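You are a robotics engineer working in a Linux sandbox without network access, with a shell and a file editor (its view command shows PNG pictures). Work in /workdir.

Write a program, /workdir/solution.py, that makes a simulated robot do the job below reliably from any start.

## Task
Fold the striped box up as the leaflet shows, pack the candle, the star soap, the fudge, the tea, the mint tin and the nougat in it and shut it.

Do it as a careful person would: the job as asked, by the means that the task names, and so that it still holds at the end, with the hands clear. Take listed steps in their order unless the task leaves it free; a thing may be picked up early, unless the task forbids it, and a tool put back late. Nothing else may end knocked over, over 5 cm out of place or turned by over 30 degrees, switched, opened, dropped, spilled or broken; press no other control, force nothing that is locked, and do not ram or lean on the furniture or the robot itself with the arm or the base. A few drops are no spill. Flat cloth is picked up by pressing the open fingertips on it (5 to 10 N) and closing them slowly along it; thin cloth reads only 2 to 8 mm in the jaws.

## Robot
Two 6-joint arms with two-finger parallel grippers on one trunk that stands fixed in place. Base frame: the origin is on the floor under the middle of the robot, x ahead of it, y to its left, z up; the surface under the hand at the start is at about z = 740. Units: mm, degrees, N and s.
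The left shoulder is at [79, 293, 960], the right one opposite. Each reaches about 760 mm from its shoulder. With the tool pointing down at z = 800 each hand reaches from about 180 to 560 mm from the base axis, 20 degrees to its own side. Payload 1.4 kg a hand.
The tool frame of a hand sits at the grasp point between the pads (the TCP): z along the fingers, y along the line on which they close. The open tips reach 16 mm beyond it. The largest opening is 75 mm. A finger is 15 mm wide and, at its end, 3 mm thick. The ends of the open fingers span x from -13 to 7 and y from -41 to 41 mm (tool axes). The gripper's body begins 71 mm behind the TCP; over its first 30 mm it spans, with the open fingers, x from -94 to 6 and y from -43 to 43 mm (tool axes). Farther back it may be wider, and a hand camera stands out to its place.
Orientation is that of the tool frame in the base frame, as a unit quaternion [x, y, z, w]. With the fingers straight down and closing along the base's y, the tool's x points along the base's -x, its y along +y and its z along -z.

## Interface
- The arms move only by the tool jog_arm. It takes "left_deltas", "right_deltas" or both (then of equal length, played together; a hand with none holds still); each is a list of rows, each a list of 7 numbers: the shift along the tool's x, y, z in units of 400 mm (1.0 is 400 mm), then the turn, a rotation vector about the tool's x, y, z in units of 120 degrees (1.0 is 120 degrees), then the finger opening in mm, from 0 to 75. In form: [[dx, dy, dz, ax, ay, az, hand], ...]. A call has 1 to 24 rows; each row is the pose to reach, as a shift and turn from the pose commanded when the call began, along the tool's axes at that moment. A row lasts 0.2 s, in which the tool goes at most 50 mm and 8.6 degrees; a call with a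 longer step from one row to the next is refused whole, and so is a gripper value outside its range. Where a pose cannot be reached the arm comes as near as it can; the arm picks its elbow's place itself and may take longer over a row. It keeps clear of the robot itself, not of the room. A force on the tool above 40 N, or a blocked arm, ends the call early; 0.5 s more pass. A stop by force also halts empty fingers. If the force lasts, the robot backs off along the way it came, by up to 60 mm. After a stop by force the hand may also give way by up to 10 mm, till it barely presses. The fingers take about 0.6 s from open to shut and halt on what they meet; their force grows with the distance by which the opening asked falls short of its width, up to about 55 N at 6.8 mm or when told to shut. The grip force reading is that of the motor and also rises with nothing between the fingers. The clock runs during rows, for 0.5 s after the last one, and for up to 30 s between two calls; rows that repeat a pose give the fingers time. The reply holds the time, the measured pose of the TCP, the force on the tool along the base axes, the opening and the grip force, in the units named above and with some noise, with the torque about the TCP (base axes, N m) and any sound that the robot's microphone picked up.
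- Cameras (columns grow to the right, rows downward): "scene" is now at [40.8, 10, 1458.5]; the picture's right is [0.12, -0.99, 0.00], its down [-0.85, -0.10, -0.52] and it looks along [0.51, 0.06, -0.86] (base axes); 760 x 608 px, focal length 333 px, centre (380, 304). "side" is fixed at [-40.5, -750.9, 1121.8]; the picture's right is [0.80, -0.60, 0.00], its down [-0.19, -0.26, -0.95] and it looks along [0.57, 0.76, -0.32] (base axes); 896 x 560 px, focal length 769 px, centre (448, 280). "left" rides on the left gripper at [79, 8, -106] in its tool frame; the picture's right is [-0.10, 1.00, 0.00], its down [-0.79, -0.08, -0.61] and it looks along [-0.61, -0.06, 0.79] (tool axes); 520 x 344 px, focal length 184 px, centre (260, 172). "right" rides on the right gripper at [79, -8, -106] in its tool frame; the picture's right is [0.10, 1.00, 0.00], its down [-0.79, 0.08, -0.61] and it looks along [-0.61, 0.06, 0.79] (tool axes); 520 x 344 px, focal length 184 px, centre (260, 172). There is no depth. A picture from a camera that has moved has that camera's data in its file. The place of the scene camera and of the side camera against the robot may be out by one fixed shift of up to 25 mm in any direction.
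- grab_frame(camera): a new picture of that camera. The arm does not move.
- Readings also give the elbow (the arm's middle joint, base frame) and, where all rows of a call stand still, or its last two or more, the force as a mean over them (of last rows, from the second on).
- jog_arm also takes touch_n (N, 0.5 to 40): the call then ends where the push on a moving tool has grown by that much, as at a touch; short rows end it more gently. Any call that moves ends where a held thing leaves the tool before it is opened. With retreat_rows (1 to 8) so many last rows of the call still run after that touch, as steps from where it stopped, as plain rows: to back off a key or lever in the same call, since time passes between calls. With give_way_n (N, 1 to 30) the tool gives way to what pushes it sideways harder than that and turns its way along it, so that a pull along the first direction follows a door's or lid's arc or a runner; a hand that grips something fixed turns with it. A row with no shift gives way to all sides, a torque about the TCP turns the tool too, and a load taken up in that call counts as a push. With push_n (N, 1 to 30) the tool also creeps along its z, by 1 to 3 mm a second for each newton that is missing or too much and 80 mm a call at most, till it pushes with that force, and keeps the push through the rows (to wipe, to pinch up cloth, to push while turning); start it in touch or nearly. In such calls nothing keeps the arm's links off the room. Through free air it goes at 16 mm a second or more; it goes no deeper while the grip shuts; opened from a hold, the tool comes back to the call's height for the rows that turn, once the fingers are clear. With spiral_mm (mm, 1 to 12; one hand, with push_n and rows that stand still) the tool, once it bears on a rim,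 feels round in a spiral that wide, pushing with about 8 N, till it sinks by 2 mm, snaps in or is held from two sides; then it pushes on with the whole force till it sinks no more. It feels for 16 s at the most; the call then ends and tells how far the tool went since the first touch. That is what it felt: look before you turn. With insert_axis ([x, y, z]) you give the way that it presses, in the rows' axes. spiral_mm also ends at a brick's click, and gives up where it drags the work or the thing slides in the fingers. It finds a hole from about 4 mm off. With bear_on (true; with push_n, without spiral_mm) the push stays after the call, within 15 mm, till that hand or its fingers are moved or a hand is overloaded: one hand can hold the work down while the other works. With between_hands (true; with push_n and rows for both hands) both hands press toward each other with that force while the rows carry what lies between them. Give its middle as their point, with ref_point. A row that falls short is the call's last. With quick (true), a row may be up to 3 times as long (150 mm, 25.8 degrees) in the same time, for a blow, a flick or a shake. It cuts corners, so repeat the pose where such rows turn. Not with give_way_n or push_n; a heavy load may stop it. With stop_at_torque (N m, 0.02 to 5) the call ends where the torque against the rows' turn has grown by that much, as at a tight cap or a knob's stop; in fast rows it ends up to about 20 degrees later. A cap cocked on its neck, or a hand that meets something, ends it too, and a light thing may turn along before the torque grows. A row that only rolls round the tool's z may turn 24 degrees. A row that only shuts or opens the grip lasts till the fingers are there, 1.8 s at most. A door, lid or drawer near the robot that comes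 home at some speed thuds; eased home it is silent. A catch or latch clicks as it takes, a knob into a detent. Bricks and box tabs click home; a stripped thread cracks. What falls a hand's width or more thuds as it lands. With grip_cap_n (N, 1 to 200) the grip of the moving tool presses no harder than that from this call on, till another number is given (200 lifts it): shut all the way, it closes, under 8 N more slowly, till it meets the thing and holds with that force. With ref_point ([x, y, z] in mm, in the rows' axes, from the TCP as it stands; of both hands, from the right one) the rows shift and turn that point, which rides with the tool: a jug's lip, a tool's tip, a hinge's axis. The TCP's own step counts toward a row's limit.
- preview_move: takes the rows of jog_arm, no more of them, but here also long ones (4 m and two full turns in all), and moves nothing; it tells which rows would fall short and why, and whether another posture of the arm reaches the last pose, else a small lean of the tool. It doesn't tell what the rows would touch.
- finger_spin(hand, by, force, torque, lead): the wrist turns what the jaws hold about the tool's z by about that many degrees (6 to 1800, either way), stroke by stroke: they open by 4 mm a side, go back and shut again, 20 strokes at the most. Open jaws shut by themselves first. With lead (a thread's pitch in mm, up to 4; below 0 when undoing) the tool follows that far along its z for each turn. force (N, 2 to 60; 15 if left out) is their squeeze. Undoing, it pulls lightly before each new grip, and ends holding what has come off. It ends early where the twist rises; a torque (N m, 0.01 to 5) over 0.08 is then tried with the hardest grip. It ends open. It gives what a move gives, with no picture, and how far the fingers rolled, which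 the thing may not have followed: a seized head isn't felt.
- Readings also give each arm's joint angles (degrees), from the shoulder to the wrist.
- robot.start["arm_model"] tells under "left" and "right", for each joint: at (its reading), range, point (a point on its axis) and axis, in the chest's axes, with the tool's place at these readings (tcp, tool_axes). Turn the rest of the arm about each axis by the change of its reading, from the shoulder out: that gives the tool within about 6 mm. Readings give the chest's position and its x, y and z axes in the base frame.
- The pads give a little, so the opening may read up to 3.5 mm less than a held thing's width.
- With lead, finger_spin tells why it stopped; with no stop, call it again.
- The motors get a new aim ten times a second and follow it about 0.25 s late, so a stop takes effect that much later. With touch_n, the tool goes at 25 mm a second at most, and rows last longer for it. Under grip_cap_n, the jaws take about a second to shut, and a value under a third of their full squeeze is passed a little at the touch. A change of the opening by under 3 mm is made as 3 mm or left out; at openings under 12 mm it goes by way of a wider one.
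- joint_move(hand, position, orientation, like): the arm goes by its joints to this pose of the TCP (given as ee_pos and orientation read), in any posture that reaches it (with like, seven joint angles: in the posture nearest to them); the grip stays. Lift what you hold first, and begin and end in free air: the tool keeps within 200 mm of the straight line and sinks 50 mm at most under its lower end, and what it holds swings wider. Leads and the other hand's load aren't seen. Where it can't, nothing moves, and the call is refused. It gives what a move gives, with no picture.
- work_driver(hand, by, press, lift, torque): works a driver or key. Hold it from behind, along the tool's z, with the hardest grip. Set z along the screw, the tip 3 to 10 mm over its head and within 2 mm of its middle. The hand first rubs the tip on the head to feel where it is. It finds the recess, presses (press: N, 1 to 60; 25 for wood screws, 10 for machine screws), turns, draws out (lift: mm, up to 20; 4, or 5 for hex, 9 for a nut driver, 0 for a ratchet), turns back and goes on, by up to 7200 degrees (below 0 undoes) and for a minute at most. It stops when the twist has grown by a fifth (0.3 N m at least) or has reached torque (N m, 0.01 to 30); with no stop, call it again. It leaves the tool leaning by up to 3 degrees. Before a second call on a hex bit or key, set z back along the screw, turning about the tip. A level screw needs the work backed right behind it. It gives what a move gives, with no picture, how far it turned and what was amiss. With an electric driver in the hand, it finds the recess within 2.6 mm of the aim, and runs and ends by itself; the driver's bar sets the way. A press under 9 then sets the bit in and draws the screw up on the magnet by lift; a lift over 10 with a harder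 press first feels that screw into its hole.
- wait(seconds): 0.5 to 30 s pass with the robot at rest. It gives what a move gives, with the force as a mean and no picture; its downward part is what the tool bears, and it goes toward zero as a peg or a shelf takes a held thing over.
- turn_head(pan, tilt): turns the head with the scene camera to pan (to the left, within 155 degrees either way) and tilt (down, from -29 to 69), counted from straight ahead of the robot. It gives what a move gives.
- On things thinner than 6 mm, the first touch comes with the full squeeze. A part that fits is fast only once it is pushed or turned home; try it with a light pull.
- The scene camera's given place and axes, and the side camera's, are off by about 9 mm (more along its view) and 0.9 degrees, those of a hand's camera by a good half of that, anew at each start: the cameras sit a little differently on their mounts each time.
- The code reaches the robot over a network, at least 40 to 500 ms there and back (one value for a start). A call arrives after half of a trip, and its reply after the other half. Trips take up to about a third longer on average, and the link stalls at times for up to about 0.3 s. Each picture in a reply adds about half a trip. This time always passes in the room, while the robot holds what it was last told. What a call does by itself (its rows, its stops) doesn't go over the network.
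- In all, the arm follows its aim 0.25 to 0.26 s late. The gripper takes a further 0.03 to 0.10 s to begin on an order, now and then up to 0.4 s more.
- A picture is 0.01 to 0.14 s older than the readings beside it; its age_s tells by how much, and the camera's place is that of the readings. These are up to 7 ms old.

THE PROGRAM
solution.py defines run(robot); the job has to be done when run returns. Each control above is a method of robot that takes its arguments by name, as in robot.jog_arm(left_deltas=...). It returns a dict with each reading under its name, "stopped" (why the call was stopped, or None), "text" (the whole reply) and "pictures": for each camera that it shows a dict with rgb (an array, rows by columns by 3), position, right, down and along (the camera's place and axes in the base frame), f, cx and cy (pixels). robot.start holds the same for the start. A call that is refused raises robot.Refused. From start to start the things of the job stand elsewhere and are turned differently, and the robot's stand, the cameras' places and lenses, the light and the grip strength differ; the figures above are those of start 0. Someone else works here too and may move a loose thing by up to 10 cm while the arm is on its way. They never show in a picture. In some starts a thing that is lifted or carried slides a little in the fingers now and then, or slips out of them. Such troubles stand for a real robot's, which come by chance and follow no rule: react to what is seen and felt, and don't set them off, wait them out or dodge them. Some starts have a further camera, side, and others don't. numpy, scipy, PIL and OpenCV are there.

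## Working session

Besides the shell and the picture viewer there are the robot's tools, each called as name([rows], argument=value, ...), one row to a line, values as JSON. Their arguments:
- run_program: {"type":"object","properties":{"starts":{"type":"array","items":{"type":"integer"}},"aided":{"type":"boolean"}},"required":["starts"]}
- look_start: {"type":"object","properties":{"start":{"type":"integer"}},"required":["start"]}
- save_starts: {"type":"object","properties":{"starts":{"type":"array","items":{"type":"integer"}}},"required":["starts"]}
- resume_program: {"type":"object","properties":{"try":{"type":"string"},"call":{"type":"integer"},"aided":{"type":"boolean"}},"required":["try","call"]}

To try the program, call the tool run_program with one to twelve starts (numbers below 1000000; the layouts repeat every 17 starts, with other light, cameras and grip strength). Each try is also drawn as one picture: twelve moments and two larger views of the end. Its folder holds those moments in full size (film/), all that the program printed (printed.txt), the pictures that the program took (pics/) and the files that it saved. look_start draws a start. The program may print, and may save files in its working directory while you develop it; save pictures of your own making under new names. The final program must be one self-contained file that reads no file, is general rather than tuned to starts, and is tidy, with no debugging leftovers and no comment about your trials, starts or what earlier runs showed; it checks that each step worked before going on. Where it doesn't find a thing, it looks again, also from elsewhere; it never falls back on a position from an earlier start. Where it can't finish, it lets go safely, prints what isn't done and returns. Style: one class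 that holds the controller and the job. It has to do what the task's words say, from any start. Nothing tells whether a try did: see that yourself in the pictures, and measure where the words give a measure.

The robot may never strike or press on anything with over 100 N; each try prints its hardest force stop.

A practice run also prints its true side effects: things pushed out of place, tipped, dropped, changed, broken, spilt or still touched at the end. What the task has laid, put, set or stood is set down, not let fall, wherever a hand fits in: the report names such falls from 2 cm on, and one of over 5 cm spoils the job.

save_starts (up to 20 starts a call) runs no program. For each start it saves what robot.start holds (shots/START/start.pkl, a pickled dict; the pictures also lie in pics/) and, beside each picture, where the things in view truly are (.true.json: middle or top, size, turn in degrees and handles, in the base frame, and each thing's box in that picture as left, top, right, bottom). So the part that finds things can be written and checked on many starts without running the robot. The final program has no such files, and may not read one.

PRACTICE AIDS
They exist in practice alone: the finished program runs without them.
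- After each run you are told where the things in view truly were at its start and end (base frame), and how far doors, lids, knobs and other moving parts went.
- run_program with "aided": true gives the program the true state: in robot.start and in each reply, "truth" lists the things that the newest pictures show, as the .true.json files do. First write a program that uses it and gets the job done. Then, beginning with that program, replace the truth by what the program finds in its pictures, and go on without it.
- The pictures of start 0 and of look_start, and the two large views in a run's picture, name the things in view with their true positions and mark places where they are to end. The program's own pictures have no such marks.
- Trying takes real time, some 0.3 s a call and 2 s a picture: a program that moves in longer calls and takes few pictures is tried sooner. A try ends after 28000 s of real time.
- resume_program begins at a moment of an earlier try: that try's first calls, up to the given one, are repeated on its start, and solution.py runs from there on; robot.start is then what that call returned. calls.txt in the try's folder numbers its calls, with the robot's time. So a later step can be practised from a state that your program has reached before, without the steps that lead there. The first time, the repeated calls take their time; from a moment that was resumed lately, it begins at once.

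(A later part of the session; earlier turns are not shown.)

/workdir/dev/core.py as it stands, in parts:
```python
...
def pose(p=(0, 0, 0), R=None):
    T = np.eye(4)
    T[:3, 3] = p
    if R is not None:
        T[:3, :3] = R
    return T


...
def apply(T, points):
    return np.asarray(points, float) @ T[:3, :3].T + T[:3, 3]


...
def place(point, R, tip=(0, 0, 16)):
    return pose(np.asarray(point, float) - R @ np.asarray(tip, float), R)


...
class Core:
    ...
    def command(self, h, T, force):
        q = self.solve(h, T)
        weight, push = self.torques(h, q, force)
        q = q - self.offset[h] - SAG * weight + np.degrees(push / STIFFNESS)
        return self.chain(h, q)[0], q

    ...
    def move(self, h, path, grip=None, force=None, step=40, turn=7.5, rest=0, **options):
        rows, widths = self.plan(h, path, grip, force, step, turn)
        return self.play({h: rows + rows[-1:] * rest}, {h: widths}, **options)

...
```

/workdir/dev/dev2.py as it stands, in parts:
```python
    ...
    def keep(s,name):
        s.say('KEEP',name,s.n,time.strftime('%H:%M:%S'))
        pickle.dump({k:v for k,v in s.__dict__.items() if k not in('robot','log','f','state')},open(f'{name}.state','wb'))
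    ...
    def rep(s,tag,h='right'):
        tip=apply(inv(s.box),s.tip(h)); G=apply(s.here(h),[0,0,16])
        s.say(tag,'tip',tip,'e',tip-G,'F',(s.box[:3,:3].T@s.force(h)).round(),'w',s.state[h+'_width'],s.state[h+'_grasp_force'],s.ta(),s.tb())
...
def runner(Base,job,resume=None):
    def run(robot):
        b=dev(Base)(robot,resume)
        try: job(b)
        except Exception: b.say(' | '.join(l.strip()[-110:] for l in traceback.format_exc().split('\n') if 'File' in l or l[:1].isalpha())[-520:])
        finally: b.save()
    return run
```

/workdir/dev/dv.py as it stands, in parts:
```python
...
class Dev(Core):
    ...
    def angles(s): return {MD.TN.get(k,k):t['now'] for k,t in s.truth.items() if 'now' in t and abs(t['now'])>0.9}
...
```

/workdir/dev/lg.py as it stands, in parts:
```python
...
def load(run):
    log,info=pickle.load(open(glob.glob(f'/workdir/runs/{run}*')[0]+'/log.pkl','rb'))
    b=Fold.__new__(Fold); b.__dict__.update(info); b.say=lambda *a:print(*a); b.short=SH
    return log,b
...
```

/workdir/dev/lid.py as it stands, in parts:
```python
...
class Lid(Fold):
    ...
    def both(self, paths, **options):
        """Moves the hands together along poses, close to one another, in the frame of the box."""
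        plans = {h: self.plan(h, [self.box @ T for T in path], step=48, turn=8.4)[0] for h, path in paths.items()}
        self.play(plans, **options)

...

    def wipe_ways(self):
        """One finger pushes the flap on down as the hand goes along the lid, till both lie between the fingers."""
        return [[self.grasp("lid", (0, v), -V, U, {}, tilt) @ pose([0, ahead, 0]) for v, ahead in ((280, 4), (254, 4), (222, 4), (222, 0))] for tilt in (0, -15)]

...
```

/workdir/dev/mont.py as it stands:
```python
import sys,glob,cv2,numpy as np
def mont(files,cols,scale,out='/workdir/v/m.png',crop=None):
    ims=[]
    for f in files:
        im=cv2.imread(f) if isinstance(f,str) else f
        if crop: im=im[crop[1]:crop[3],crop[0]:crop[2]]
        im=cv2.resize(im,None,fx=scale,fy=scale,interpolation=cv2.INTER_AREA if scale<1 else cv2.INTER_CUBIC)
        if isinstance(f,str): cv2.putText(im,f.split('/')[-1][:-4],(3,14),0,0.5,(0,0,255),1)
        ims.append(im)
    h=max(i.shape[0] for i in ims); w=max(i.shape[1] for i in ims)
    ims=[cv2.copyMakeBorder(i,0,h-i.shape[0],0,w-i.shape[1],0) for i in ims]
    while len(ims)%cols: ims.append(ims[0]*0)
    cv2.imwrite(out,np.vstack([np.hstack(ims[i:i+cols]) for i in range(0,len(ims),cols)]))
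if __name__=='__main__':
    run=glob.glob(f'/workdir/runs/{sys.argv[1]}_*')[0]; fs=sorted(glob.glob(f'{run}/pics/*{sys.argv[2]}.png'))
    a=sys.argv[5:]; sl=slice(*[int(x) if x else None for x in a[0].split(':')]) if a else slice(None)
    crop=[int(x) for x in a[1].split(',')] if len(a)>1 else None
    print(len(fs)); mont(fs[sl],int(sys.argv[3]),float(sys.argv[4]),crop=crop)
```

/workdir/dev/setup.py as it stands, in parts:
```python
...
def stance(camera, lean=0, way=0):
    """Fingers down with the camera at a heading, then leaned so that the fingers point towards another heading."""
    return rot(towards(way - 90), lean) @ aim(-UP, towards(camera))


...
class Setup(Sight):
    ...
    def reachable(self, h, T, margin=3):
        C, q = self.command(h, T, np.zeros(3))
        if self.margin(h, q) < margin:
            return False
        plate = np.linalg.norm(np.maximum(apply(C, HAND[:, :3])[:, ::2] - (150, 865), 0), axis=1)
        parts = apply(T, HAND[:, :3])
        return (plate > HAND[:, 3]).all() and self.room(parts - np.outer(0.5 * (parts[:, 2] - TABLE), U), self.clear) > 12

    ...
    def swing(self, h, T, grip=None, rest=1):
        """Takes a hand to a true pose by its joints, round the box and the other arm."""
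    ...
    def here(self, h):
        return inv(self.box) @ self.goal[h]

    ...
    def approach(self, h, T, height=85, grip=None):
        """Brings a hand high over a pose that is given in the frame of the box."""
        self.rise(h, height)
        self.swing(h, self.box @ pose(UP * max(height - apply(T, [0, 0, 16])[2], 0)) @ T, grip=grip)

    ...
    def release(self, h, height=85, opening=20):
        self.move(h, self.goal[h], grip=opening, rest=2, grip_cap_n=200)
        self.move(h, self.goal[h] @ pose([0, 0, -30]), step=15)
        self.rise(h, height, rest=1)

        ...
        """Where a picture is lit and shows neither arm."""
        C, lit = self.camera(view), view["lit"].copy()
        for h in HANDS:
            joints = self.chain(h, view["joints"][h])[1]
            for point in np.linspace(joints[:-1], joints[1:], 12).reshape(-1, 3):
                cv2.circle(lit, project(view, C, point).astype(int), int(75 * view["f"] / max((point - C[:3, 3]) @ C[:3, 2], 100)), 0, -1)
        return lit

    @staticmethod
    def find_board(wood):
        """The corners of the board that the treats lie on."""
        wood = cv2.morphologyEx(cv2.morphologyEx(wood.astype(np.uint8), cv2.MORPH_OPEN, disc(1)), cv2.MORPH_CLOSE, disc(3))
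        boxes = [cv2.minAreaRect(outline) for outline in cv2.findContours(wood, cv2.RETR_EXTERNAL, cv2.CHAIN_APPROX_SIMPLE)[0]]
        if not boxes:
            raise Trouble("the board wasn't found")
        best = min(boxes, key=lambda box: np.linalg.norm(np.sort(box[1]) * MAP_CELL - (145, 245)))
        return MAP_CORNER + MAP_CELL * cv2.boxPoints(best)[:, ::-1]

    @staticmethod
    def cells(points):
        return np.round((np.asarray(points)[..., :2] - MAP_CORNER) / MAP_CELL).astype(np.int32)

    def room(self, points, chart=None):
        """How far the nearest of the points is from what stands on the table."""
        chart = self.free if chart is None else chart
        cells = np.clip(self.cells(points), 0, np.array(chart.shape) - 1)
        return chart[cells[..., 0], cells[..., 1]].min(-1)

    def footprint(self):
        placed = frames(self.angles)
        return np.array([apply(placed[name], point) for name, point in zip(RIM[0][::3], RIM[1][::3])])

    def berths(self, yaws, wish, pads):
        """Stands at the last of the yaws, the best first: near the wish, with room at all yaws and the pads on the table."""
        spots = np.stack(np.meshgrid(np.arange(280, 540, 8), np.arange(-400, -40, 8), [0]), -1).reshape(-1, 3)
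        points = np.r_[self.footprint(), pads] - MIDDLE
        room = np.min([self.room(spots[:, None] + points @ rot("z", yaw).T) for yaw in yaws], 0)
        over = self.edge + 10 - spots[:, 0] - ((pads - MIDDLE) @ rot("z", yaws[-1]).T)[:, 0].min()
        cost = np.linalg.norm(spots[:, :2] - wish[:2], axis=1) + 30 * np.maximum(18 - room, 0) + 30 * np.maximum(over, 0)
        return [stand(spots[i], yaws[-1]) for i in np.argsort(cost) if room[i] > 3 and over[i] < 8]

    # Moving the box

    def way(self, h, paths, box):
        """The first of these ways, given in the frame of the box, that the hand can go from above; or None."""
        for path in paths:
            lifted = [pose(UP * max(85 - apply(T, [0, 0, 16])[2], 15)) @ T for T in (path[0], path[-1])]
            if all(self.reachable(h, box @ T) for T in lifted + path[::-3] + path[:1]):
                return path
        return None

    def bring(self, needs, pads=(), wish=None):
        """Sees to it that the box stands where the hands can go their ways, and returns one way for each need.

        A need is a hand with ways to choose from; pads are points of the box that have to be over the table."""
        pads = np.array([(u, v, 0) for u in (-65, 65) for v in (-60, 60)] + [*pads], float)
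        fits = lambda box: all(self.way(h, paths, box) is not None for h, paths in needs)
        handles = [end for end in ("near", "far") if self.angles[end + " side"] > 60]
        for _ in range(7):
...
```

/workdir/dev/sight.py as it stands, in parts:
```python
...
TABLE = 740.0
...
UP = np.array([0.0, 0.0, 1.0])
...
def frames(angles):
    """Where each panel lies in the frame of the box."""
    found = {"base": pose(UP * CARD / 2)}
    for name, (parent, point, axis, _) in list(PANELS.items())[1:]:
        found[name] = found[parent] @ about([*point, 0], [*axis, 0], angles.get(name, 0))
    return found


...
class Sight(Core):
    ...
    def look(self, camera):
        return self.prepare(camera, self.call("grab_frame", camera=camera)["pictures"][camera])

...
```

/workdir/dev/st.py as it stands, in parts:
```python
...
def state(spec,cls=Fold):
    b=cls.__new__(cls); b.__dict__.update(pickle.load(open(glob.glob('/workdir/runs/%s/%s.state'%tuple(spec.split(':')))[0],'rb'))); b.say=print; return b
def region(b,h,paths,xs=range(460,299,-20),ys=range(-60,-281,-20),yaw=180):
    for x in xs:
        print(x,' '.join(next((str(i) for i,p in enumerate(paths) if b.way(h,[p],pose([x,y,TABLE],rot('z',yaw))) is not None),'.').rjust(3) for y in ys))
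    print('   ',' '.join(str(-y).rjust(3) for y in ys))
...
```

View /workdir/v/m.png

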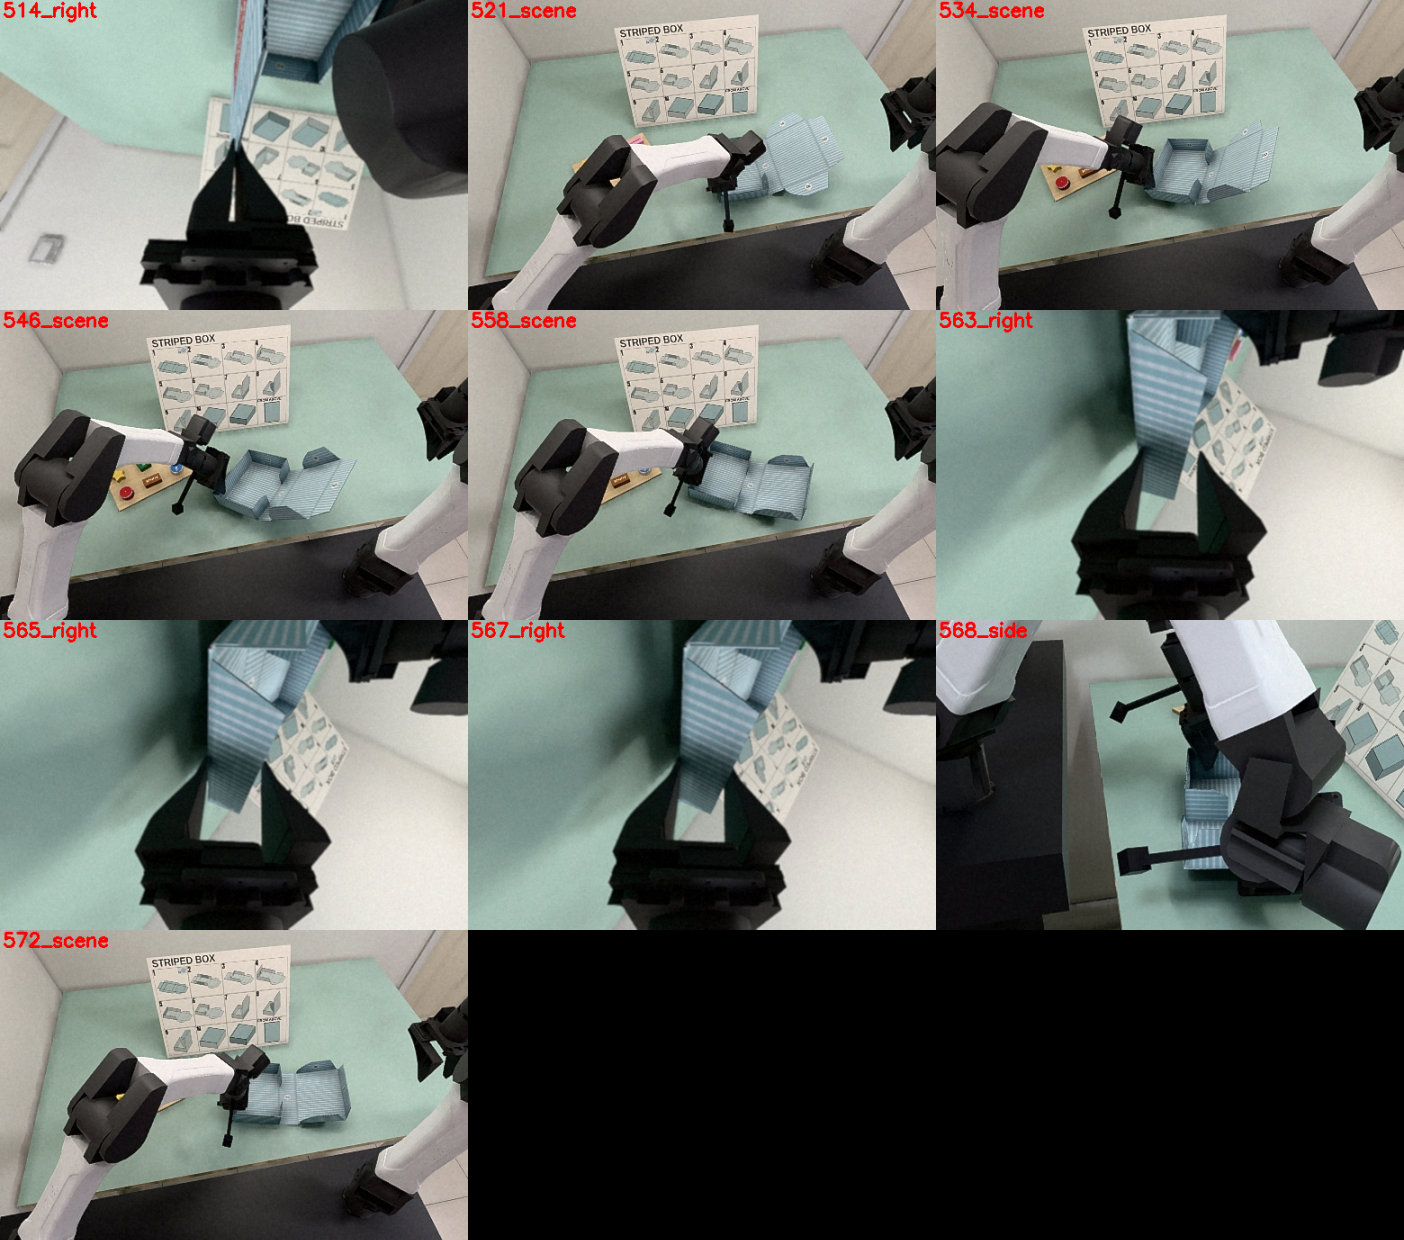

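```bash
cd /workdir; ls -la v; cat shots/12/pics/000_scene.true.json | python -c "
import json,sys
d=json.load(sys.stdin)
for t in (d if isinstance(d,list) else d.get('things',d)):
    if 'moves' in t: print(t['name'], t['shut_open'], t.get('handles'))
    elif 'box' not in t['name']: print(t)
"
```

```text
total 10904
drwxr-xr-x 2 agent agent    4096 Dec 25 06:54 .
drwxr-xr-x 9 agent agent    4096 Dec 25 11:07 ..
-rw-r--r-- 1 agent agent 1552701 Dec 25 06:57 a.png
-rw-r--r-- 1 agent agent 2023928 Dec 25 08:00 b.png
-rw-r--r-- 1 agent agent 2995333 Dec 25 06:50 c.png
-rw-r--r-- 1 agent agent 2343903 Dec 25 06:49 d.png
-rw-r--r-- 1 agent agent 2226051 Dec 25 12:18 m.png
{'name': 'candle', 'centre': [415.0, 219.0, 759.0], 'size': [37.0, 37.0, 20.0], 'yaw': 26.0, 'tilt': 0, 'foot_top_z': [749.0, 769.0], 'box': [279, 289, 295, 305]}
{'name': 'star soap', 'centre': [479.0, 247.0, 758.0], 'size': [44.0, 42.0, 18.0], 'yaw': 13.0, 'tilt': 0, 'foot_top_z': [749.0, 767.0], 'box': [272, 272, 288, 285]}
{'name': 'fudge', 'centre': [444.0, 144.0, 758.0], 'size': [52.0, 26.0, 19.0], 'yaw': 109.0, 'tilt': 0, 'foot_top_z': [749.0, 768.0], 'box': [305, 279, 327, 295]}
{'name': 'tea', 'centre': [509.0, 170.0, 759.0], 'size': [38.0, 38.0, 20.0], 'yaw': 28.0, 'tilt': 0, 'foot_top_z': [749.0, 769.0], 'box': [299, 259, 317, 276]}
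{'name': 'mint tin', 'centre': [474.0, 70.0, 758.0], 'size': [39.0, 39.0, 18.0], 'yaw': 10.0, 'tilt': 0, 'foot_top_z': [749.0, 767.0], 'box': [336, 270, 351, 285]}
{'name': 'nougat', 'centre': [539.0, 96.0, 758.0], 'size': [52.0, 24.0, 18.0], 'yaw': 116.0, 'tilt': 0, 'foot_top_z': [749.0, 767.0], 'box': [325, 251, 345, 266]}
striped box front wall [90.0, 0.0] None
striped box wall top [90.0, 0.0] None
striped box inner wall [90.0, 0.0] [[374.0, -22.0, 741.0]]
striped box right front ear [90.0, 0.0] [[255.0, -56.0, 741.0]]
striped box right side [90.0, 0.0] None
{'name': 'treats board', 'centre': [477.0, 157.0, 744.0], 'size': [140.0, 240.0, 9.0], 'yaw': 22.0, 'tilt': 0, 'foot_top_z': [740.0, 749.0], 'box': [265, 248, 361, 316]}
striped box left front ear [90.0, 0.0] [[472.0, -88.0, 741.0]]
striped box left side [90.0, 0.0] None
```

```bash
cd /workdir; python - <<'EOF_PY'
s=open('dev/lid.py').read()
i=s.index('    def wipe_ways')
s=s[:i]+'''    @staticmethod
    def lid_pose(back, lid, along, lean, width):
        """The right hand with its front finger on the outside of the lid, so far along from the hinge."""
        spot = apply(frames(dict(back=back, lid=lid))["lid"], [0, 122.5 + along, -1])
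        return place(spot, stance(0, lean, 270), (-3.5, width / 2 + 3, 16))

    @staticmethod
    def lid_course():
        """Up from under the lid, over, and down till the wings are in and the rear finger stands behind the back wall."""
        stops = [(8, 0, 120, 50, 0), (45, 0, 120, 50, 0), (90, 0, 118, 35, 0), (90, 40, 118, 35, 0), (90, 45, 66, 35, 75), (90, 65, 66, 35, 75)]
        return [stage for a, b in zip(stops, stops[1:]) for stage in np.linspace(a, b, 9)[:-1]] + stops[-1:]

    @staticmethod
    def guide_pose(v, z):
        return place([0, v, z], stance(0, 45, 90), (-3.5, -3, 16))

    def shut_needs(self):
        return [("left", [[self.guide_pose(*spot) for spot in ((-80, 35), (-100, 84), (-52, 80), (-52, 80))]]),
                ("right", [[self.lid_pose(*stage) for stage in self.lid_course()] + [self.lid_pose(90, 90, 70, 14, 75)]])]

    def shut_lid(self):
        stages = self.lid_course()
        path, widths = [self.lid_pose(*stage) for stage in stages], [stage[-1] for stage in stages]
        see = lambda tag, h="right": (self.look("side"), self.rep(tag, h))
        self.approach("left", self.guide_pose(-80, 35), grip=0)
        self.go("left", [self.guide_pose(-80, 35), self.guide_pose(-70.5, 35)], step=20)
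        self.approach("right", pose(45 * V) @ path[0], 130, grip=0)
        self.go("right", [pose(45 * V) @ path[0], path[0]], step=20, grip_cap_n=200)
        for lo, hi in (1, 9), (9, 17), (17, 25), (25, 33), (33, 41):
            self.go("right", path[lo:hi], grip=widths[lo:hi], step=12, rest=1)
            see(f"lid {hi}")
        self.rep("stop", "left")
        self.go("left", [self.guide_pose(-100, 40), self.guide_pose(-100, 84)], step=20)
        self.look("left"); see("ready", "left")
        self.go("left", [self.guide_pose(-66, 84), self.guide_pose(-52, 80)], step=6, rest=1)
        self.look("left"); see("pushed", "left")
        self.both(dict(left=[self.guide_pose(*spot) for spot in np.linspace((-52, 80), (-56, 70), 6)],
                       right=[self.lid_pose(*stage) for stage in np.linspace(stages[-1], (90, 77, 68, 25, 75), 6)]))
        self.look("left"); see("entered", "left")
        self.go("left", self.guide_pose(-100, 75), step=15)
        self.go("right", [self.lid_pose(*stage) for stage in np.linspace((90, 77, 68, 25, 75), (90, 90, 70, 14, 75), 6)], force=-UP * 6, rest=3)
        self.look("left"); see("down")
'''
open('dev/lid.py','w').write(s)
EOF_PY
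cat > /tmp/r2.py <<'EOF_PY'
import sys; sys.path.insert(0,'/workdir/dev')
from st import *
from lid import *
b=state('058_start12:n',Lid); print(b.box[:3,3],b.edge)
for h,paths in b.shut_needs():
    print(h); region(b,h,paths)
(_,[L]),(_,[R])=b.shut_needs()
box=pose([380,-190,TABLE],rot('z',180))
print([round(b.gap(box@L[2],box@T)) for T in R[20:]])
EOF_PY
python /tmp/r2.py
```

```text
[ 400. -160.  740.] 207.0
left
460   0   0   0   0   0   0   0   0   0   .   .   .
440   0   0   0   0   0   0   0   0   0   0   .   .
420   0   0   0   0   0   0   0   0   0   0   0   .
400   0   0   0   0   0   0   0   0   0   0   0   0
380   0   0   0   0   0   0   0   0   0   0   0   0
360   0   0   0   0   0   0   0   0   0   0   0   0
340   0   0   0   0   0   0   0   0   0   0   0   0
320   0   0   0   0   0   0   0   0   0   0   0   0
300   0   0   0   0   0   0   0   0   0   0   0   0
     60  80 100 120 140 160 180 200 220 240 260 280
right
460   0   0   .   .   .   .   .   .   .   .   .   .
440   0   0   0   .   .   .   .   .   .   .   .   .
420   0   0   0   0   .   .   .   .   .   .   .   .
400   0   0   0   0   0   .   .   .   .   .   .   .
380   0   0   0   0   0   .   .   .   .   .   .   .
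360   0   0   0   0   0   0   .   .   .   .   .   .
340   0   0   0   0   0   0   0   .   .   .   .   .
320   0   0   0   0   0   0   0   .   .   .   .   .
300   0   0   0   0   0   0   0   .   .   .   .   .
     60  80 100 120 140 160 180 200 220 240 260 280
[91, 80, 70, 59, 49, 51, 53, 56, 60, 66, 73, 81, 89, 88, 86, 84, 83, 82, 80, 80, 79, 64]
```

```bash
cd /workdir; cat > solution.py <<'EOF_S'
import sys; sys.path.insert(0,'/workdir/dev')
from dev2 import *
from lid import *
def job(b):
    b.angles['back']=17
    goal=pose([360,-135,TABLE],rot('z',180)); hold=b.here('left')
    b.move('left',goal@hold,force=[0*UP],step=14,turn=4,rest=1); b.box=goal
    b.release('left'); b.look('scene'); b.rep('free','left'); b.keep('p')
    b.shut_lid(); b.keep('q')
    b.go('right',pose(UP*40)@b.here('right'),step=8,rest=5); b.look('side'); b.look('left'); b.rep('end')
run=runner(Lid,job,'058_start12:n')
EOF_S
```

```text
(no output)
```

resume_program(try="058_start12", call=502, aided=true)

```text
start 12: the program ran to its end; ended at 1058 s after 3 calls; force stops 0; side effects: treats front is still touched; treats inner is still touched; picture: runs/059_start12/film.png
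truly, at the start (base frame, mm): striped box middle [349.0, -190.0, 741.0], turned 172.0 degrees; candle middle [415.0, 219.0, 759.0], turned 26.0 degrees; striped box inside top [349.0, -192.0, 742.0], turned 172.0 degrees; star soap middle [479.0, 247.0, 758.0], turned 13.0 degrees; fudge middle [444.0, 144.0, 758.0], turned 109.0 degrees; tea middle [509.0, 170.0, 759.0], turned 28.0 degrees; mint tin middle [474.0, 70.0, 758.0], turned 10.0 degrees; nougat middle [539.0, 96.0, 758.0], turned 116.0 degrees; striped box front wall middle [363.0, -96.0, 741.0], turned to -0.0 degrees (shut 90.0, open 0.0); striped box wall top middle [367.0, -68.0, 741.0], turned to -0.0 degrees (shut 90.0, open 0.0); striped box inner wall middle [371.0, -40.0, 741.0], turned to -0.0 degrees (shut 90.0, open 0.0); striped box right front ear middle [248.0, -78.0, 741.0], turned to -0.0 degrees (shut 90.0, open 0.0); striped box right side middle [233.0, -173.0, 741.0], turned to -0.0 degrees (shut 90.0, open 0.0); treats board middle [477.0, 157.0, 744.0], turned 22.0 degrees; striped box left front ear middle [479.0, -112.0, 741.0], turned to -0.0 degrees (shut 90.0, open 0.0); striped box left side middle [465.0, -207.0, 741.0], turned to -0.0 degrees (shut 90.0, open 0.0)
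truly, at the end (base frame, mm): striped box middle [380.0, -137.0, 742.0], turned 178.0 degrees; candle middle [415.0, 219.0, 759.0], turned 26.0 degrees; striped box inside top [380.0, -138.0, 743.0], turned 178.0 degrees; tea middle [509.0, 170.0, 759.0], turned 28.0 degrees; mint tin middle [474.0, 70.0, 758.0], turned 10.0 degrees; nougat middle [539.0, 96.0, 758.0], turned 116.0 degrees; striped box inner wall middle [382.0, -72.0, 769.0], turned to 92.7 degrees (shut 90.0, open 0.0); striped box front wall middle [382.0, -67.0, 768.0], turned to 89.9 degrees (shut 90.0, open 0.0); striped box wall top middle [381.0, -70.0, 794.0], turned to 87.9 degrees (shut 90.0, open 0.0); striped box right side middle [288.0, -134.0, 767.0], turned to 89.2 degrees (shut 90.0, open 0.0); striped box left front ear middle [444.0, -72.0, 769.0], turned to 89.6 degrees (shut 90.0, open 0.0); striped box right back ear middle [313.0, -205.0, 767.0], turned to 84.4 degrees (shut 90.0, open 0.0); striped box left side middle [471.0, -140.0, 769.0], turned to 89.2 degrees (shut 90.0, open 0.0); striped box back wall middle [376.0, -231.0, 750.0], turned to 16.9 degrees (shut 90.0, open 0.0); striped box left back ear middle [441.0, -209.0, 769.0], turned to 84.3 degrees (shut 90.0, open 0.0); striped box lid flap middle [370.0, -377.0, 825.0], turned to 76.6 degrees (shut 90.0, open 0.0)
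truly, parts that move: striped box front wall turns from 90 (shut) to 0 (open) degrees: -0 at the start, -0 to 90.3 on the way, 89.9 at the end; striped box wall top turns from 90 (shut) to 0 (open) degrees: -0 at the start, -0 to 89.9 on the way, 87.9 at the end; striped box inner wall turns from 90 (shut) to 0 (open) degrees: -0 at the start, -0 to 92.7 on the way, 92.7 at the end; striped box right front ear turns from 90 (shut) to 0 (open) degrees: -0 at the start, -0 to -0 on the way, -0 at the end; striped box right side turns from 90 (shut) to 0 (open) degrees: -0 at the start, -0 to 89.2 on the way, 89.2 at the end; striped box left front ear turns from 90 (shut) to 0 (open) degrees: -0 at the start, -0 to 89.8 on the way, 89.6 at the end; striped box left side turns from 90 (shut) to 0 (open) degrees: -0 at the start, -0 to 89.7 on the way, 89.2 at the end; striped box right back ear turns from 90 (shut) to 0 (open) degrees: 84.5 at the start, 84.3 to 89.1 on the way, 84.4 at the end
```

```bash
cd /workdir; dev/L 059 260; dev/M 059 4 0.7
```

```text
059_start12
503 1056s # ["left hand out of reach, approached as far as the arm can: row 8 (row 8: the arm would meet the robot's body; short by 5.0 mm and 2.0 degrees)"]
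505 1058s | dev2 41, in run | File "solution.py", line 7, in job | core 234, in move | core 206, in play | hed as far as the arm can: row 
1
```

```bash
cd /workdir; sed -i 's/\[360,-135,TABLE\]/[382,-132,TABLE]/' solution.py; sed -i "s/run=runner/run=runner/" solution.py
```

```text
(no output)
```

resume_program(try="058_start12", call=502, aided=true)

```text
start 12: the program ran to its end; ended at 1066 s after 7 calls; force stops 0; side effects: none; picture: runs/060_start12/film.png
truly, at the start (base frame, mm): striped box middle [349.0, -190.0, 741.0], turned 172.0 degrees; candle middle [415.0, 219.0, 759.0], turned 26.0 degrees; striped box inside top [349.0, -192.0, 742.0], turned 172.0 degrees; star soap middle [479.0, 247.0, 758.0], turned 13.0 degrees; fudge middle [444.0, 144.0, 758.0], turned 109.0 degrees; tea middle [509.0, 170.0, 759.0], turned 28.0 degrees; mint tin middle [474.0, 70.0, 758.0], turned 10.0 degrees; nougat middle [539.0, 96.0, 758.0], turned 116.0 degrees; striped box front wall middle [363.0, -96.0, 741.0], turned to -0.0 degrees (shut 90.0, open 0.0); striped box wall top middle [367.0, -68.0, 741.0], turned to -0.0 degrees (shut 90.0, open 0.0); striped box inner wall middle [371.0, -40.0, 741.0], turned to -0.0 degrees (shut 90.0, open 0.0); striped box right front ear middle [248.0, -78.0, 741.0], turned to -0.0 degrees (shut 90.0, open 0.0); striped box right side middle [233.0, -173.0, 741.0], turned to -0.0 degrees (shut 90.0, open 0.0); treats board middle [477.0, 157.0, 744.0], turned 22.0 degrees; striped box left front ear middle [479.0, -112.0, 741.0], turned to -0.0 degrees (shut 90.0, open 0.0); striped box left side middle [465.0, -207.0, 741.0], turned to -0.0 degrees (shut 90.0, open 0.0)
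truly, at the end (base frame, mm): striped box middle [396.0, -132.0, 741.0], turned 180.0 degrees; candle middle [415.0, 219.0, 759.0], turned 26.0 degrees; striped box inside top [396.0, -133.0, 742.0], turned 180.0 degrees; star soap middle [479.0, 247.0, 758.0], turned 13.0 degrees; fudge middle [444.0, 144.0, 758.0], turned 109.0 degrees; tea middle [509.0, 170.0, 759.0], turned 28.0 degrees; mint tin middle [474.0, 70.0, 758.0], turned 10.0 degrees; nougat middle [539.0, 96.0, 758.0], turned 116.0 degrees; striped box wall top middle [397.0, -64.0, 793.0], turned to 86.4 degrees (shut 90.0, open 0.0); striped box front wall middle [397.0, -62.0, 767.0], turned to 89.5 degrees (shut 90.0, open 0.0); striped box inner wall middle [397.0, -67.0, 768.0], turned to 92.8 degrees (shut 90.0, open 0.0); striped box right front ear middle [335.0, -64.0, 767.0], turned to 89.6 degrees (shut 90.0, open 0.0); striped box right side middle [305.0, -131.0, 767.0], turned to 89.2 degrees (shut 90.0, open 0.0); striped box left side middle [488.0, -132.0, 767.0], turned to 89.2 degrees (shut 90.0, open 0.0); striped box right back ear middle [332.0, -201.0, 767.0], turned to 84.4 degrees (shut 90.0, open 0.0); striped box left back ear middle [460.0, -202.0, 767.0], turned to 84.3 degrees (shut 90.0, open 0.0)
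truly, parts that move: striped box front wall turns from 90 (shut) to 0 (open) degrees: -0 at the start, -0 to 90.1 on the way, 89.5 at the end; striped box wall top turns from 90 (shut) to 0 (open) degrees: -0 at the start, -0 to 87.9 on the way, 86.4 at the end; striped box inner wall turns from 90 (shut) to 0 (open) degrees: -0 at the start, -0 to 92.8 on the way, 92.8 at the end; striped box right front ear turns from 90 (shut) to 0 (open) degrees: -0 at the start, -0 to 89.7 on the way, 89.6 at the end; striped box right side turns from 90 (shut) to 0 (open) degrees: -0 at the start, -0 to 89.2 on the way, 89.2 at the end; striped box left front ear turns from 90 (shut) to 0 (open) degrees: -0 at the start, -0 to -0 on the way, -0 at the end; striped box left side turns from 90 (shut) to 0 (open) degrees: -0 at the start, -0 to 89.2 on the way, 89.2 at the end; striped box right back ear turns from 90 (shut) to 0 (open) degrees: 84.4 at the start, 84.4 to 84.4 on the way, 84.4 at the end
```

```bash
cd /workdir; dev/L 060 260; dev/M 060 4 0.7
```

```text
060_start12
507 1060s free tip [73.6 -70.1 84.5] e [3.2 -3.1 -0.5] F [-0. -1. -1.] w 19.8 0.0 top=86 inner=93 back=17 flap=77 lid=3 nw=86 fw=86 nbe=84 fbe=84 [396 -132 0 y180 t0]
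507 1060s KEEP p 507 12:27:53
509 1066s tight swing right -354.1 20
509 1066s | dev2 41, in run | File "solution.py", line 9, in job | lid 125, in shut_lid | setup 111, in approach | File "/workdir/dev/setu
2
```

```bash
cd /workdir; cat > /tmp/r2.py <<'EOF_PY'
import sys; sys.path.insert(0,'/workdir/dev')
from st import *
from lid import *
b=state('060_start12:p',Lid); print(b.box[:3,3],b.edge)
for lean in (50,45,40):
  for dv,dz in ((0,0),(20,0),(30,0),(45,0),(30,40),(30,80)):
    T=b.box@pose([0,dv,dz])@b.lid_pose(8,0,120,lean,0)
    print(lean,dv,dz,b.reachable('right',T),b.command('right',T,np.zeros(3))[1])
print(b.arm['right']['range'])
EOF_PY
python /tmp/r2.py
```

```text
[ 382. -132.  740.] 207.0
50 0 0 True [-29.7  62.1  75.7  71.2  49.9 -44.5]
50 20 0 True [-32.   64.8  70.2  75.6  51.1 -47.1]
50 30 0 True [-33.1  66.3  67.2  77.9  51.7 -48.3]
50 45 0 True [-34.7  68.7  62.3  81.5  52.6 -50. ]
50 30 40 True [-33.1  61.3  67.2  82.9  51.7 -48.3]
50 30 80 False [-33.1  57.2  65.5  88.7  51.7 -48.3]
45 0 0 True [-28.5  57.9  80.4  65.5  53.1 -40.4]
45 20 0 True [-30.8  60.3  75.5  69.6  54.1 -43. ]
45 30 0 True [-32.   61.7  72.8  71.7  54.7 -44.3]
45 45 0 True [-33.6  63.8  68.4  74.9  55.5 -46. ]
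45 30 40 True [-32.   56.9  72.1  77.1  54.7 -44.3]
45 30 80 True [-32.   52.9  69.9  83.3  54.7 -44.3]
40 0 0 True [-27.1  54.   84.6  60.5  56.5 -36.6]
40 20 0 True [-29.5  56.3  80.2  64.2  57.4 -39.3]
40 30 0 True [-30.6  57.5  77.7  66.1  57.9 -40.6]
40 45 0 True [-32.3  59.5  73.8  69.   58.6 -42.4]
40 30 40 True [-30.6  52.8  76.6  71.9  57.9 -40.6]
40 30 80 True [-30.6  49.   73.9  78.4  57.9 -40.6]
[[-148.  173.]
 [ -88.  118.]
 [   2.  175.]
 [ -88.   88.]
 [   2.  178.]
 [-118.  118.]]
```

```bash
cd /workdir; python - <<'EOF_PY'
s=open('dev/lid.py').read()
s=s.replace('''        self.approach("right", pose(45 * V) @ path[0], 130, grip=0)
        self.go("right", [pose(45 * V) @ path[0], path[0]], step=20, grip_cap_n=200)''','''        self.swing("right", self.box @ pose([0, 45, 40]) @ path[0], grip=0)
        self.go("right", [pose(35 * V) @ path[0], path[0]], step=20, grip_cap_n=200)''').replace("(8, 0, 120, 50, 0), (45, 0, 120, 50, 0)","(8, 0, 120, 45, 0), (45, 0, 120, 45, 0)")
open('dev/lid.py','w').write(s)
EOF_PY
cat > solution.py <<'EOF_S'
import sys; sys.path.insert(0,'/workdir/dev')
from dev2 import *
from lid import *
def job(b):
    b.shut_lid(); b.keep('q')
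    b.go('right',pose(UP*40)@b.here('right'),step=8,rest=5); b.look('side'); b.look('left'); b.rep('end')
run=runner(Lid,job,'060_start12:p')
EOF_S
```

```text
(no output)
```

resume_program(try="060_start12", call=507, aided=true)

```text
start 12: the program ran to its end; ended at 1107 s after 30 calls; force stops 0; side effects: none; picture: runs/061_start12/film.png
truly, at the start (base frame, mm): striped box middle [349.0, -190.0, 741.0], turned 172.0 degrees; candle middle [415.0, 219.0, 759.0], turned 26.0 degrees; striped box inside top [349.0, -192.0, 742.0], turned 172.0 degrees; star soap middle [479.0, 247.0, 758.0], turned 13.0 degrees; fudge middle [444.0, 144.0, 758.0], turned 109.0 degrees; tea middle [509.0, 170.0, 759.0], turned 28.0 degrees; mint tin middle [474.0, 70.0, 758.0], turned 10.0 degrees; nougat middle [539.0, 96.0, 758.0], turned 116.0 degrees; striped box front wall middle [363.0, -96.0, 741.0], turned to -0.0 degrees (shut 90.0, open 0.0); striped box wall top middle [367.0, -68.0, 741.0], turned to -0.0 degrees (shut 90.0, open 0.0); striped box inner wall middle [371.0, -40.0, 741.0], turned to -0.0 degrees (shut 90.0, open 0.0); striped box right front ear middle [248.0, -78.0, 741.0], turned to -0.0 degrees (shut 90.0, open 0.0); striped box right side middle [233.0, -173.0, 741.0], turned to -0.0 degrees (shut 90.0, open 0.0); treats board middle [477.0, 157.0, 744.0], turned 22.0 degrees; striped box left front ear middle [479.0, -112.0, 741.0], turned to -0.0 degrees (shut 90.0, open 0.0); striped box left side middle [465.0, -207.0, 741.0], turned to -0.0 degrees (shut 90.0, open 0.0)
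truly, at the end (base frame, mm): striped box middle [397.0, -125.0, 741.0], turned -179.0 degrees; candle middle [415.0, 219.0, 759.0], turned 26.0 degrees; star soap middle [479.0, 247.0, 758.0], turned 13.0 degrees; fudge middle [444.0, 144.0, 758.0], turned 109.0 degrees; tea middle [509.0, 170.0, 759.0], turned 28.0 degrees; mint tin middle [474.0, 70.0, 758.0], turned 10.0 degrees; nougat middle [539.0, 96.0, 758.0], turned 116.0 degrees; striped box wall top middle [397.0, -57.0, 793.0], turned to 86.2 degrees (shut 90.0, open 0.0); striped box lid middle [397.0, -128.0, 791.0], turned to 91.7 degrees (shut 90.0, open 0.0); striped box front wall middle [397.0, -55.0, 767.0], turned to 89.5 degrees (shut 90.0, open 0.0); striped box inner wall middle [397.0, -60.0, 768.0], turned to 92.9 degrees (shut 90.0, open 0.0); striped box lid flap middle [397.0, -62.0, 767.0], turned to 88.6 degrees (shut 90.0, open 0.0); striped box back wall middle [398.0, -194.0, 767.0], turned to 90.2 degrees (shut 90.0, open 0.0); striped box right front ear middle [335.0, -58.0, 767.0], turned to 89.6 degrees (shut 90.0, open 0.0); striped box right back ear middle [334.0, -193.0, 767.0], turned to 89.7 degrees (shut 90.0, open 0.0); striped box right lid wing middle [309.0, -126.0, 771.0], turned to 88.0 degrees (shut 90.0, open 0.0)
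truly, parts that move: striped box front wall turns from 90 (shut) to 0 (open) degrees: -0 at the start, -0 to 90.5 on the way, 89.5 at the end; striped box wall top turns from 90 (shut) to 0 (open) degrees: -0 at the start, -0 to 87.9 on the way, 86.2 at the end; striped box inner wall turns from 90 (shut) to 0 (open) degrees: -0 at the start, -0 to 92.9 on the way, 92.9 at the end; striped box right front ear turns from 90 (shut) to 0 (open) degrees: -0 at the start, -0 to 90.2 on the way, 89.6 at the end; striped box right side turns from 90 (shut) to 0 (open) degrees: -0 at the start, -0 to 89.3 on the way, 89.3 at the end; striped box left front ear turns from 90 (shut) to 0 (open) degrees: -0 at the start, -0 to -0 on the way, -0 at the end; striped box left side turns from 90 (shut) to 0 (open) degrees: -0 at the start, -0 to 89.2 on the way, 89.1 at the end; striped box right back ear turns from 90 (shut) to 0 (open) degrees: 84.4 at the start, 84.4 to 90.1 on the way, 89.7 at the end
```

```bash
cd /workdir; dev/L 061 260; dev/M 061 4 0.7
```

```text
061_start12
513 1074s lid 9 tip [3.4 195.8 117.9] e [-0.1 1.1 -2.4] F [-1. 1. -1.] w 0.0 45.3 top=86 inner=93 back=38 flap=76 lid=6 nw=86 fw=86 nbe=86 fbe=84 [396 -128 1 y180 t1]
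515 1079s lid 17 tip [4. 73.4 170.3] e [0.5 0.4 0.3] F [-3. 1. 1.] w 0.0 45.2 top=86 inner=93 back=77 flap=76 lid=12 nw=86 fw=86 nbe=89 fbe=84 [396 -130 4 y180 t4]
517 1083s lid 25 tip [4.6 -2.8 144.4] e [1.1 0.3 1.3] F [-1. 2. 3.] w 0.0 45.3 top=86 inner=93 back=90 flap=76 lid=21 nw=86 fw=86 nbe=90 fbe=90 [396 -134 46 y180 t40]
519 1086s lid 33 tip [3.9 56.7 79.8] e [0.4 -0. 1.9] F [0. 1. 2.] w 74.5 0.0 top=86 inner=93 back=90 flap=76 lid=38 nw=86 fw=86 nbe=90 fbe=90 [397 -126 1 y-180 t1]
521 1089s lid 41 tip [3.8 42.7 60.8] e [0.3 -0.6 1.5] F [0. 1. 3.] w 74.9 0.3 top=86 inner=93 back=90 flap=76 lid=60 nw=87 fw=87 nbe=90 fbe=90 [397 -125 0 y-179 t0]
521 1089s stop tip [4.4 -75.8 30.6] e [0.9 -3.2 -2.2] F [1. -2. 1.] w 0.0 45.1 top=86 inner=93 back=90 flap=76 lid=60 nw=87 fw=87 nbe=90 fbe=90 [397 -125 0 y-179 t0]
524 1091s ready tip [4.2 -101.8 79.6] e [0.7 0.3 -2.3] F [0. 0. -2.] w 0.0 45.3 top=86 inner=93 back=90 flap=76 lid=60 nw=87 fw=87 nbe=90 fbe=90 [397 -125 0 y-179 t0]
527 1095s pushed tip [5.5 -55.8 77.1] e [2. -1.6 -0.8] F [2. -3. 1.] w 0.0 45.2 top=86 inner=93 back=90 flap=114 lid=60 nw=87 fw=87 nbe=90 fbe=90 [397 -125 0 y-179 t0]
530 1098s entered tip [5.7 -59.8 66.6] e [2.2 -1.7 -1.3] F [0. -1. 0.] w 0.0 45.0 top=86 inner=93 back=90 flap=119 lid=73 nw=88 fw=87 nbe=90 fbe=90 [397 -125 0 y-179 t0]
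534 1102s down tip [3.3 40.6 43.3] e [-0.2 1.8 -1.6] F [3. 1. 3.] w 74.9 0.1 top=86 inner=93 back=90 flap=89 lid=92 nw=88 fw=87 nbe=90 fbe=90 [397 -125 0 y-179 t0]
534 1102s KEEP q 534 12:29:36
537 1106s end tip [1.8 39.8 81.8] e [-1.7 1. -3.1] F [-0. -0. -2.] w 74.5 0.1 top=86 inner=93 back=90 flap=89 lid=92 nw=88 fw=87 nbe=90 fbe=90 [397 -125 0 y-179 t0]
16
```

View /workdir/v/m.png

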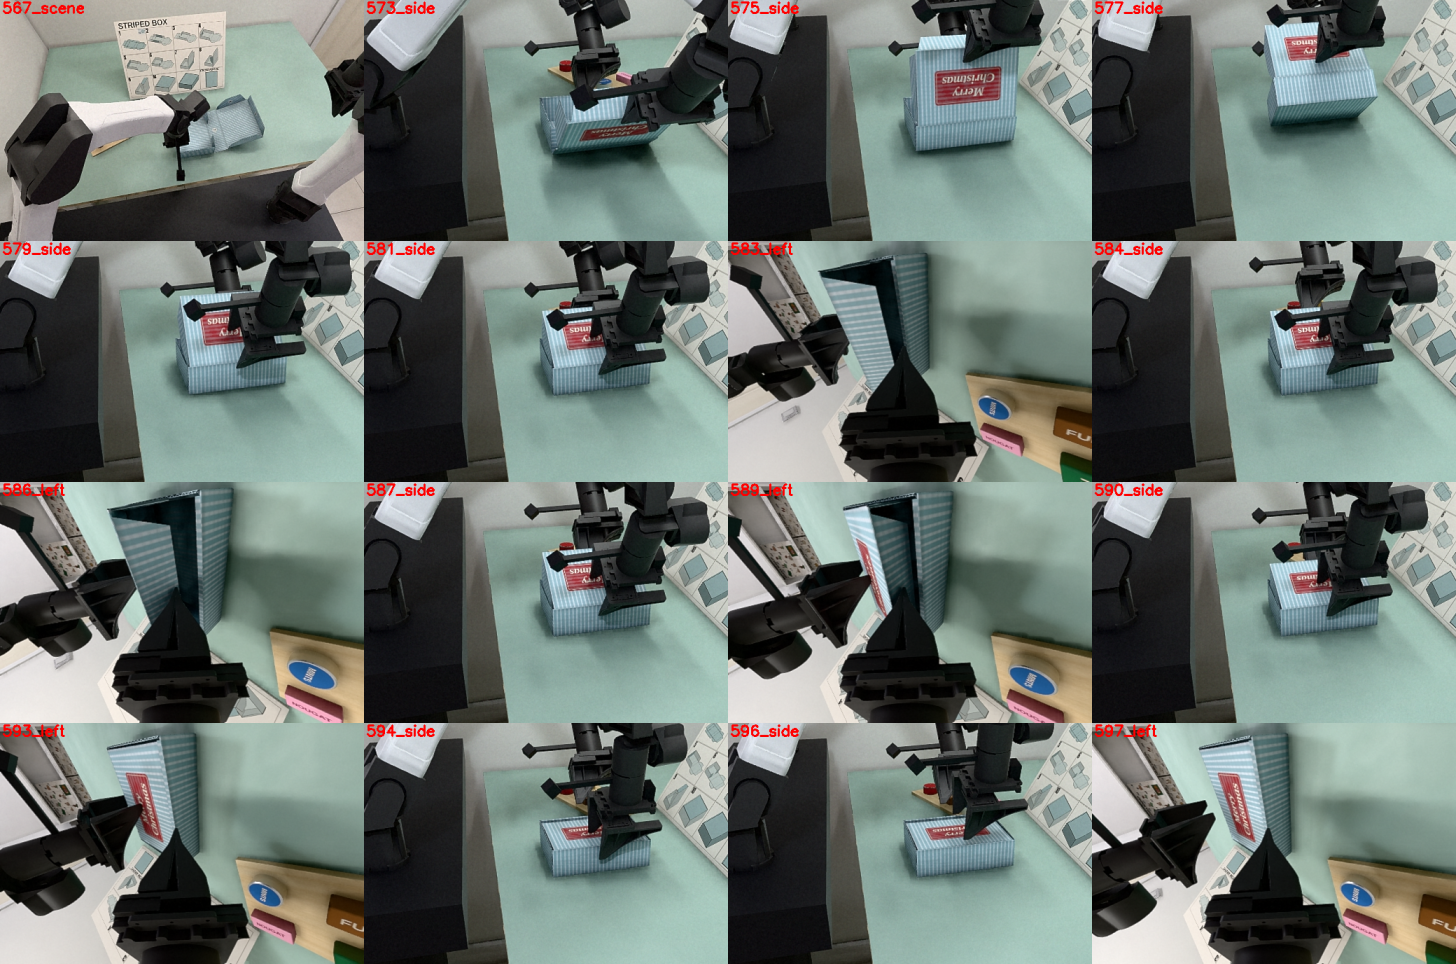

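```bash
cd /workdir; cat > /tmp/it.py <<'EOF_PY'
import sys,json,pickle; sys.path.insert(0,'/workdir/dev')
from st import *
from mont import mont
N=['candle','star soap','fudge','tea','mint tin','nougat']
ims=[]
for s in range(17):
    T={}
    for c in('scene','left','right','side'):
        try: d=json.load(open(f'shots/{s}/pics/000_{c}.true.json'))
        except: continue
        for t in (d if isinstance(d,list) else d['things']): T[t['name']]=t
    print(s,'board',T['treats board']['yaw'],' '.join(f"{n[:3]}({T[n]['centre'][0]:.0f},{T[n]['centre'][1]:.0f},{T[n]['yaw']:.0f})" if n in T else n[:3]+'-' for n in N), {tuple(T[n]['size']) for n in N if n in T}-{(37,37,20),(44,42,18),(52,26,19),(38,38,20),(39,39,18),(52,24,18)})
    st=pickle.load(open(f'shots/{s}/start.pkl','rb'))
    ims.append(np.ascontiguousarray(st['pictures']['left']['rgb'][...,::-1]))
mont(ims[:16],4,0.7)
EOF_PY
python /tmp/it.py
```

```text
0 board 36.0 can(398,156,40) sta(454,198,27) fud(445,91,123) tea(501,131,42) min(491,26,24) nou(548,66,130) set()
1 board 95.0 can(378,150,99) sta(370,220,86) fud(458,157,-178) tea(452,227,101) min(538,164,83) nou(531,234,-171) set()
2 board 154.0 can(463,82,158) sta(399,111,145) fud(498,154,-119) tea(435,184,160) min(533,225,142) nou(470,256,-112) set()
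3 board -94.0 can(490,141,-90) sta(488,71,-103) fud(410,147,-7) tea(406,77,-88) min(331,152,-106) nou(326,83,0) set()
4 board 173.0 can(334,123,177) sta(264,130,164) fud(344,203,-100) tea(274,211,179) min(353,282,161) nou(284,291,-93) set()
5 board 67.0 can(493,128,71) sta(518,194,58) fud(567,98,154) tea(594,162,73) min(641,67,55) nou(668,131,161) set()
6 board -158.0 can(536,56,-154) sta(471,28,-167) fud(505,130,-71) tea(441,104,-152) min(475,204,-170) nou(410,178,-64) set()
7 board -132.0 can(501,60,-128) sta(456,6,-141) fud(441,113,-45) tea(395,61,-126) min(382,166,-144) nou(335,114,-38) set()
8 board -151.0 can(500,64,-147) sta(439,28,-160) fud(462,134,-64) tea(400,100,-145) min(423,204,-163) nou(362,171,-57) set()
9 board 97.0 can(336,97,101) sta(325,167,88) fud(415,107,-176) tea(407,176,103) min(494,116,85) nou(486,186,-169) set()
10 board 33.0 can(294,249,37) sta(352,289,24) fud(338,182,120) tea(396,220,39) min(381,115,21) nou(440,153,127) set()
11 board -104.0 can(499,144,-100) sta(484,75,-113) fud(422,164,-17) tea(404,96,-98) min(344,183,-116) nou(327,116,-10) set()
12 board 22.0 can(415,219,26) sta(479,247,13) fud(444,144,109) tea(509,170,28) min(474,70,10) nou(539,96,116) set()
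13 board -21.0 can(284,350,-17) sta(351,327,-30) fud(256,275,66) tea(321,250,-15) min(227,200,-33) nou(292,175,73) set()
14 board 39.0 can(316,202,43) sta(369,248,30) fud(367,140,126) tea(421,185,45) min(418,79,27) nou(472,123,133) set()
15 board 15.0 can(290,169,19) sta(358,190,6) fud(311,92,102) tea(379,110,21) min(332,15,3) nou(400,33,109) set()
16 board -8.0 can(388,230,-4) sta(458,222,-17) fud(378,150,79) tea(447,141,-2) min(367,71,-20) nou(437,62,86) set()
```

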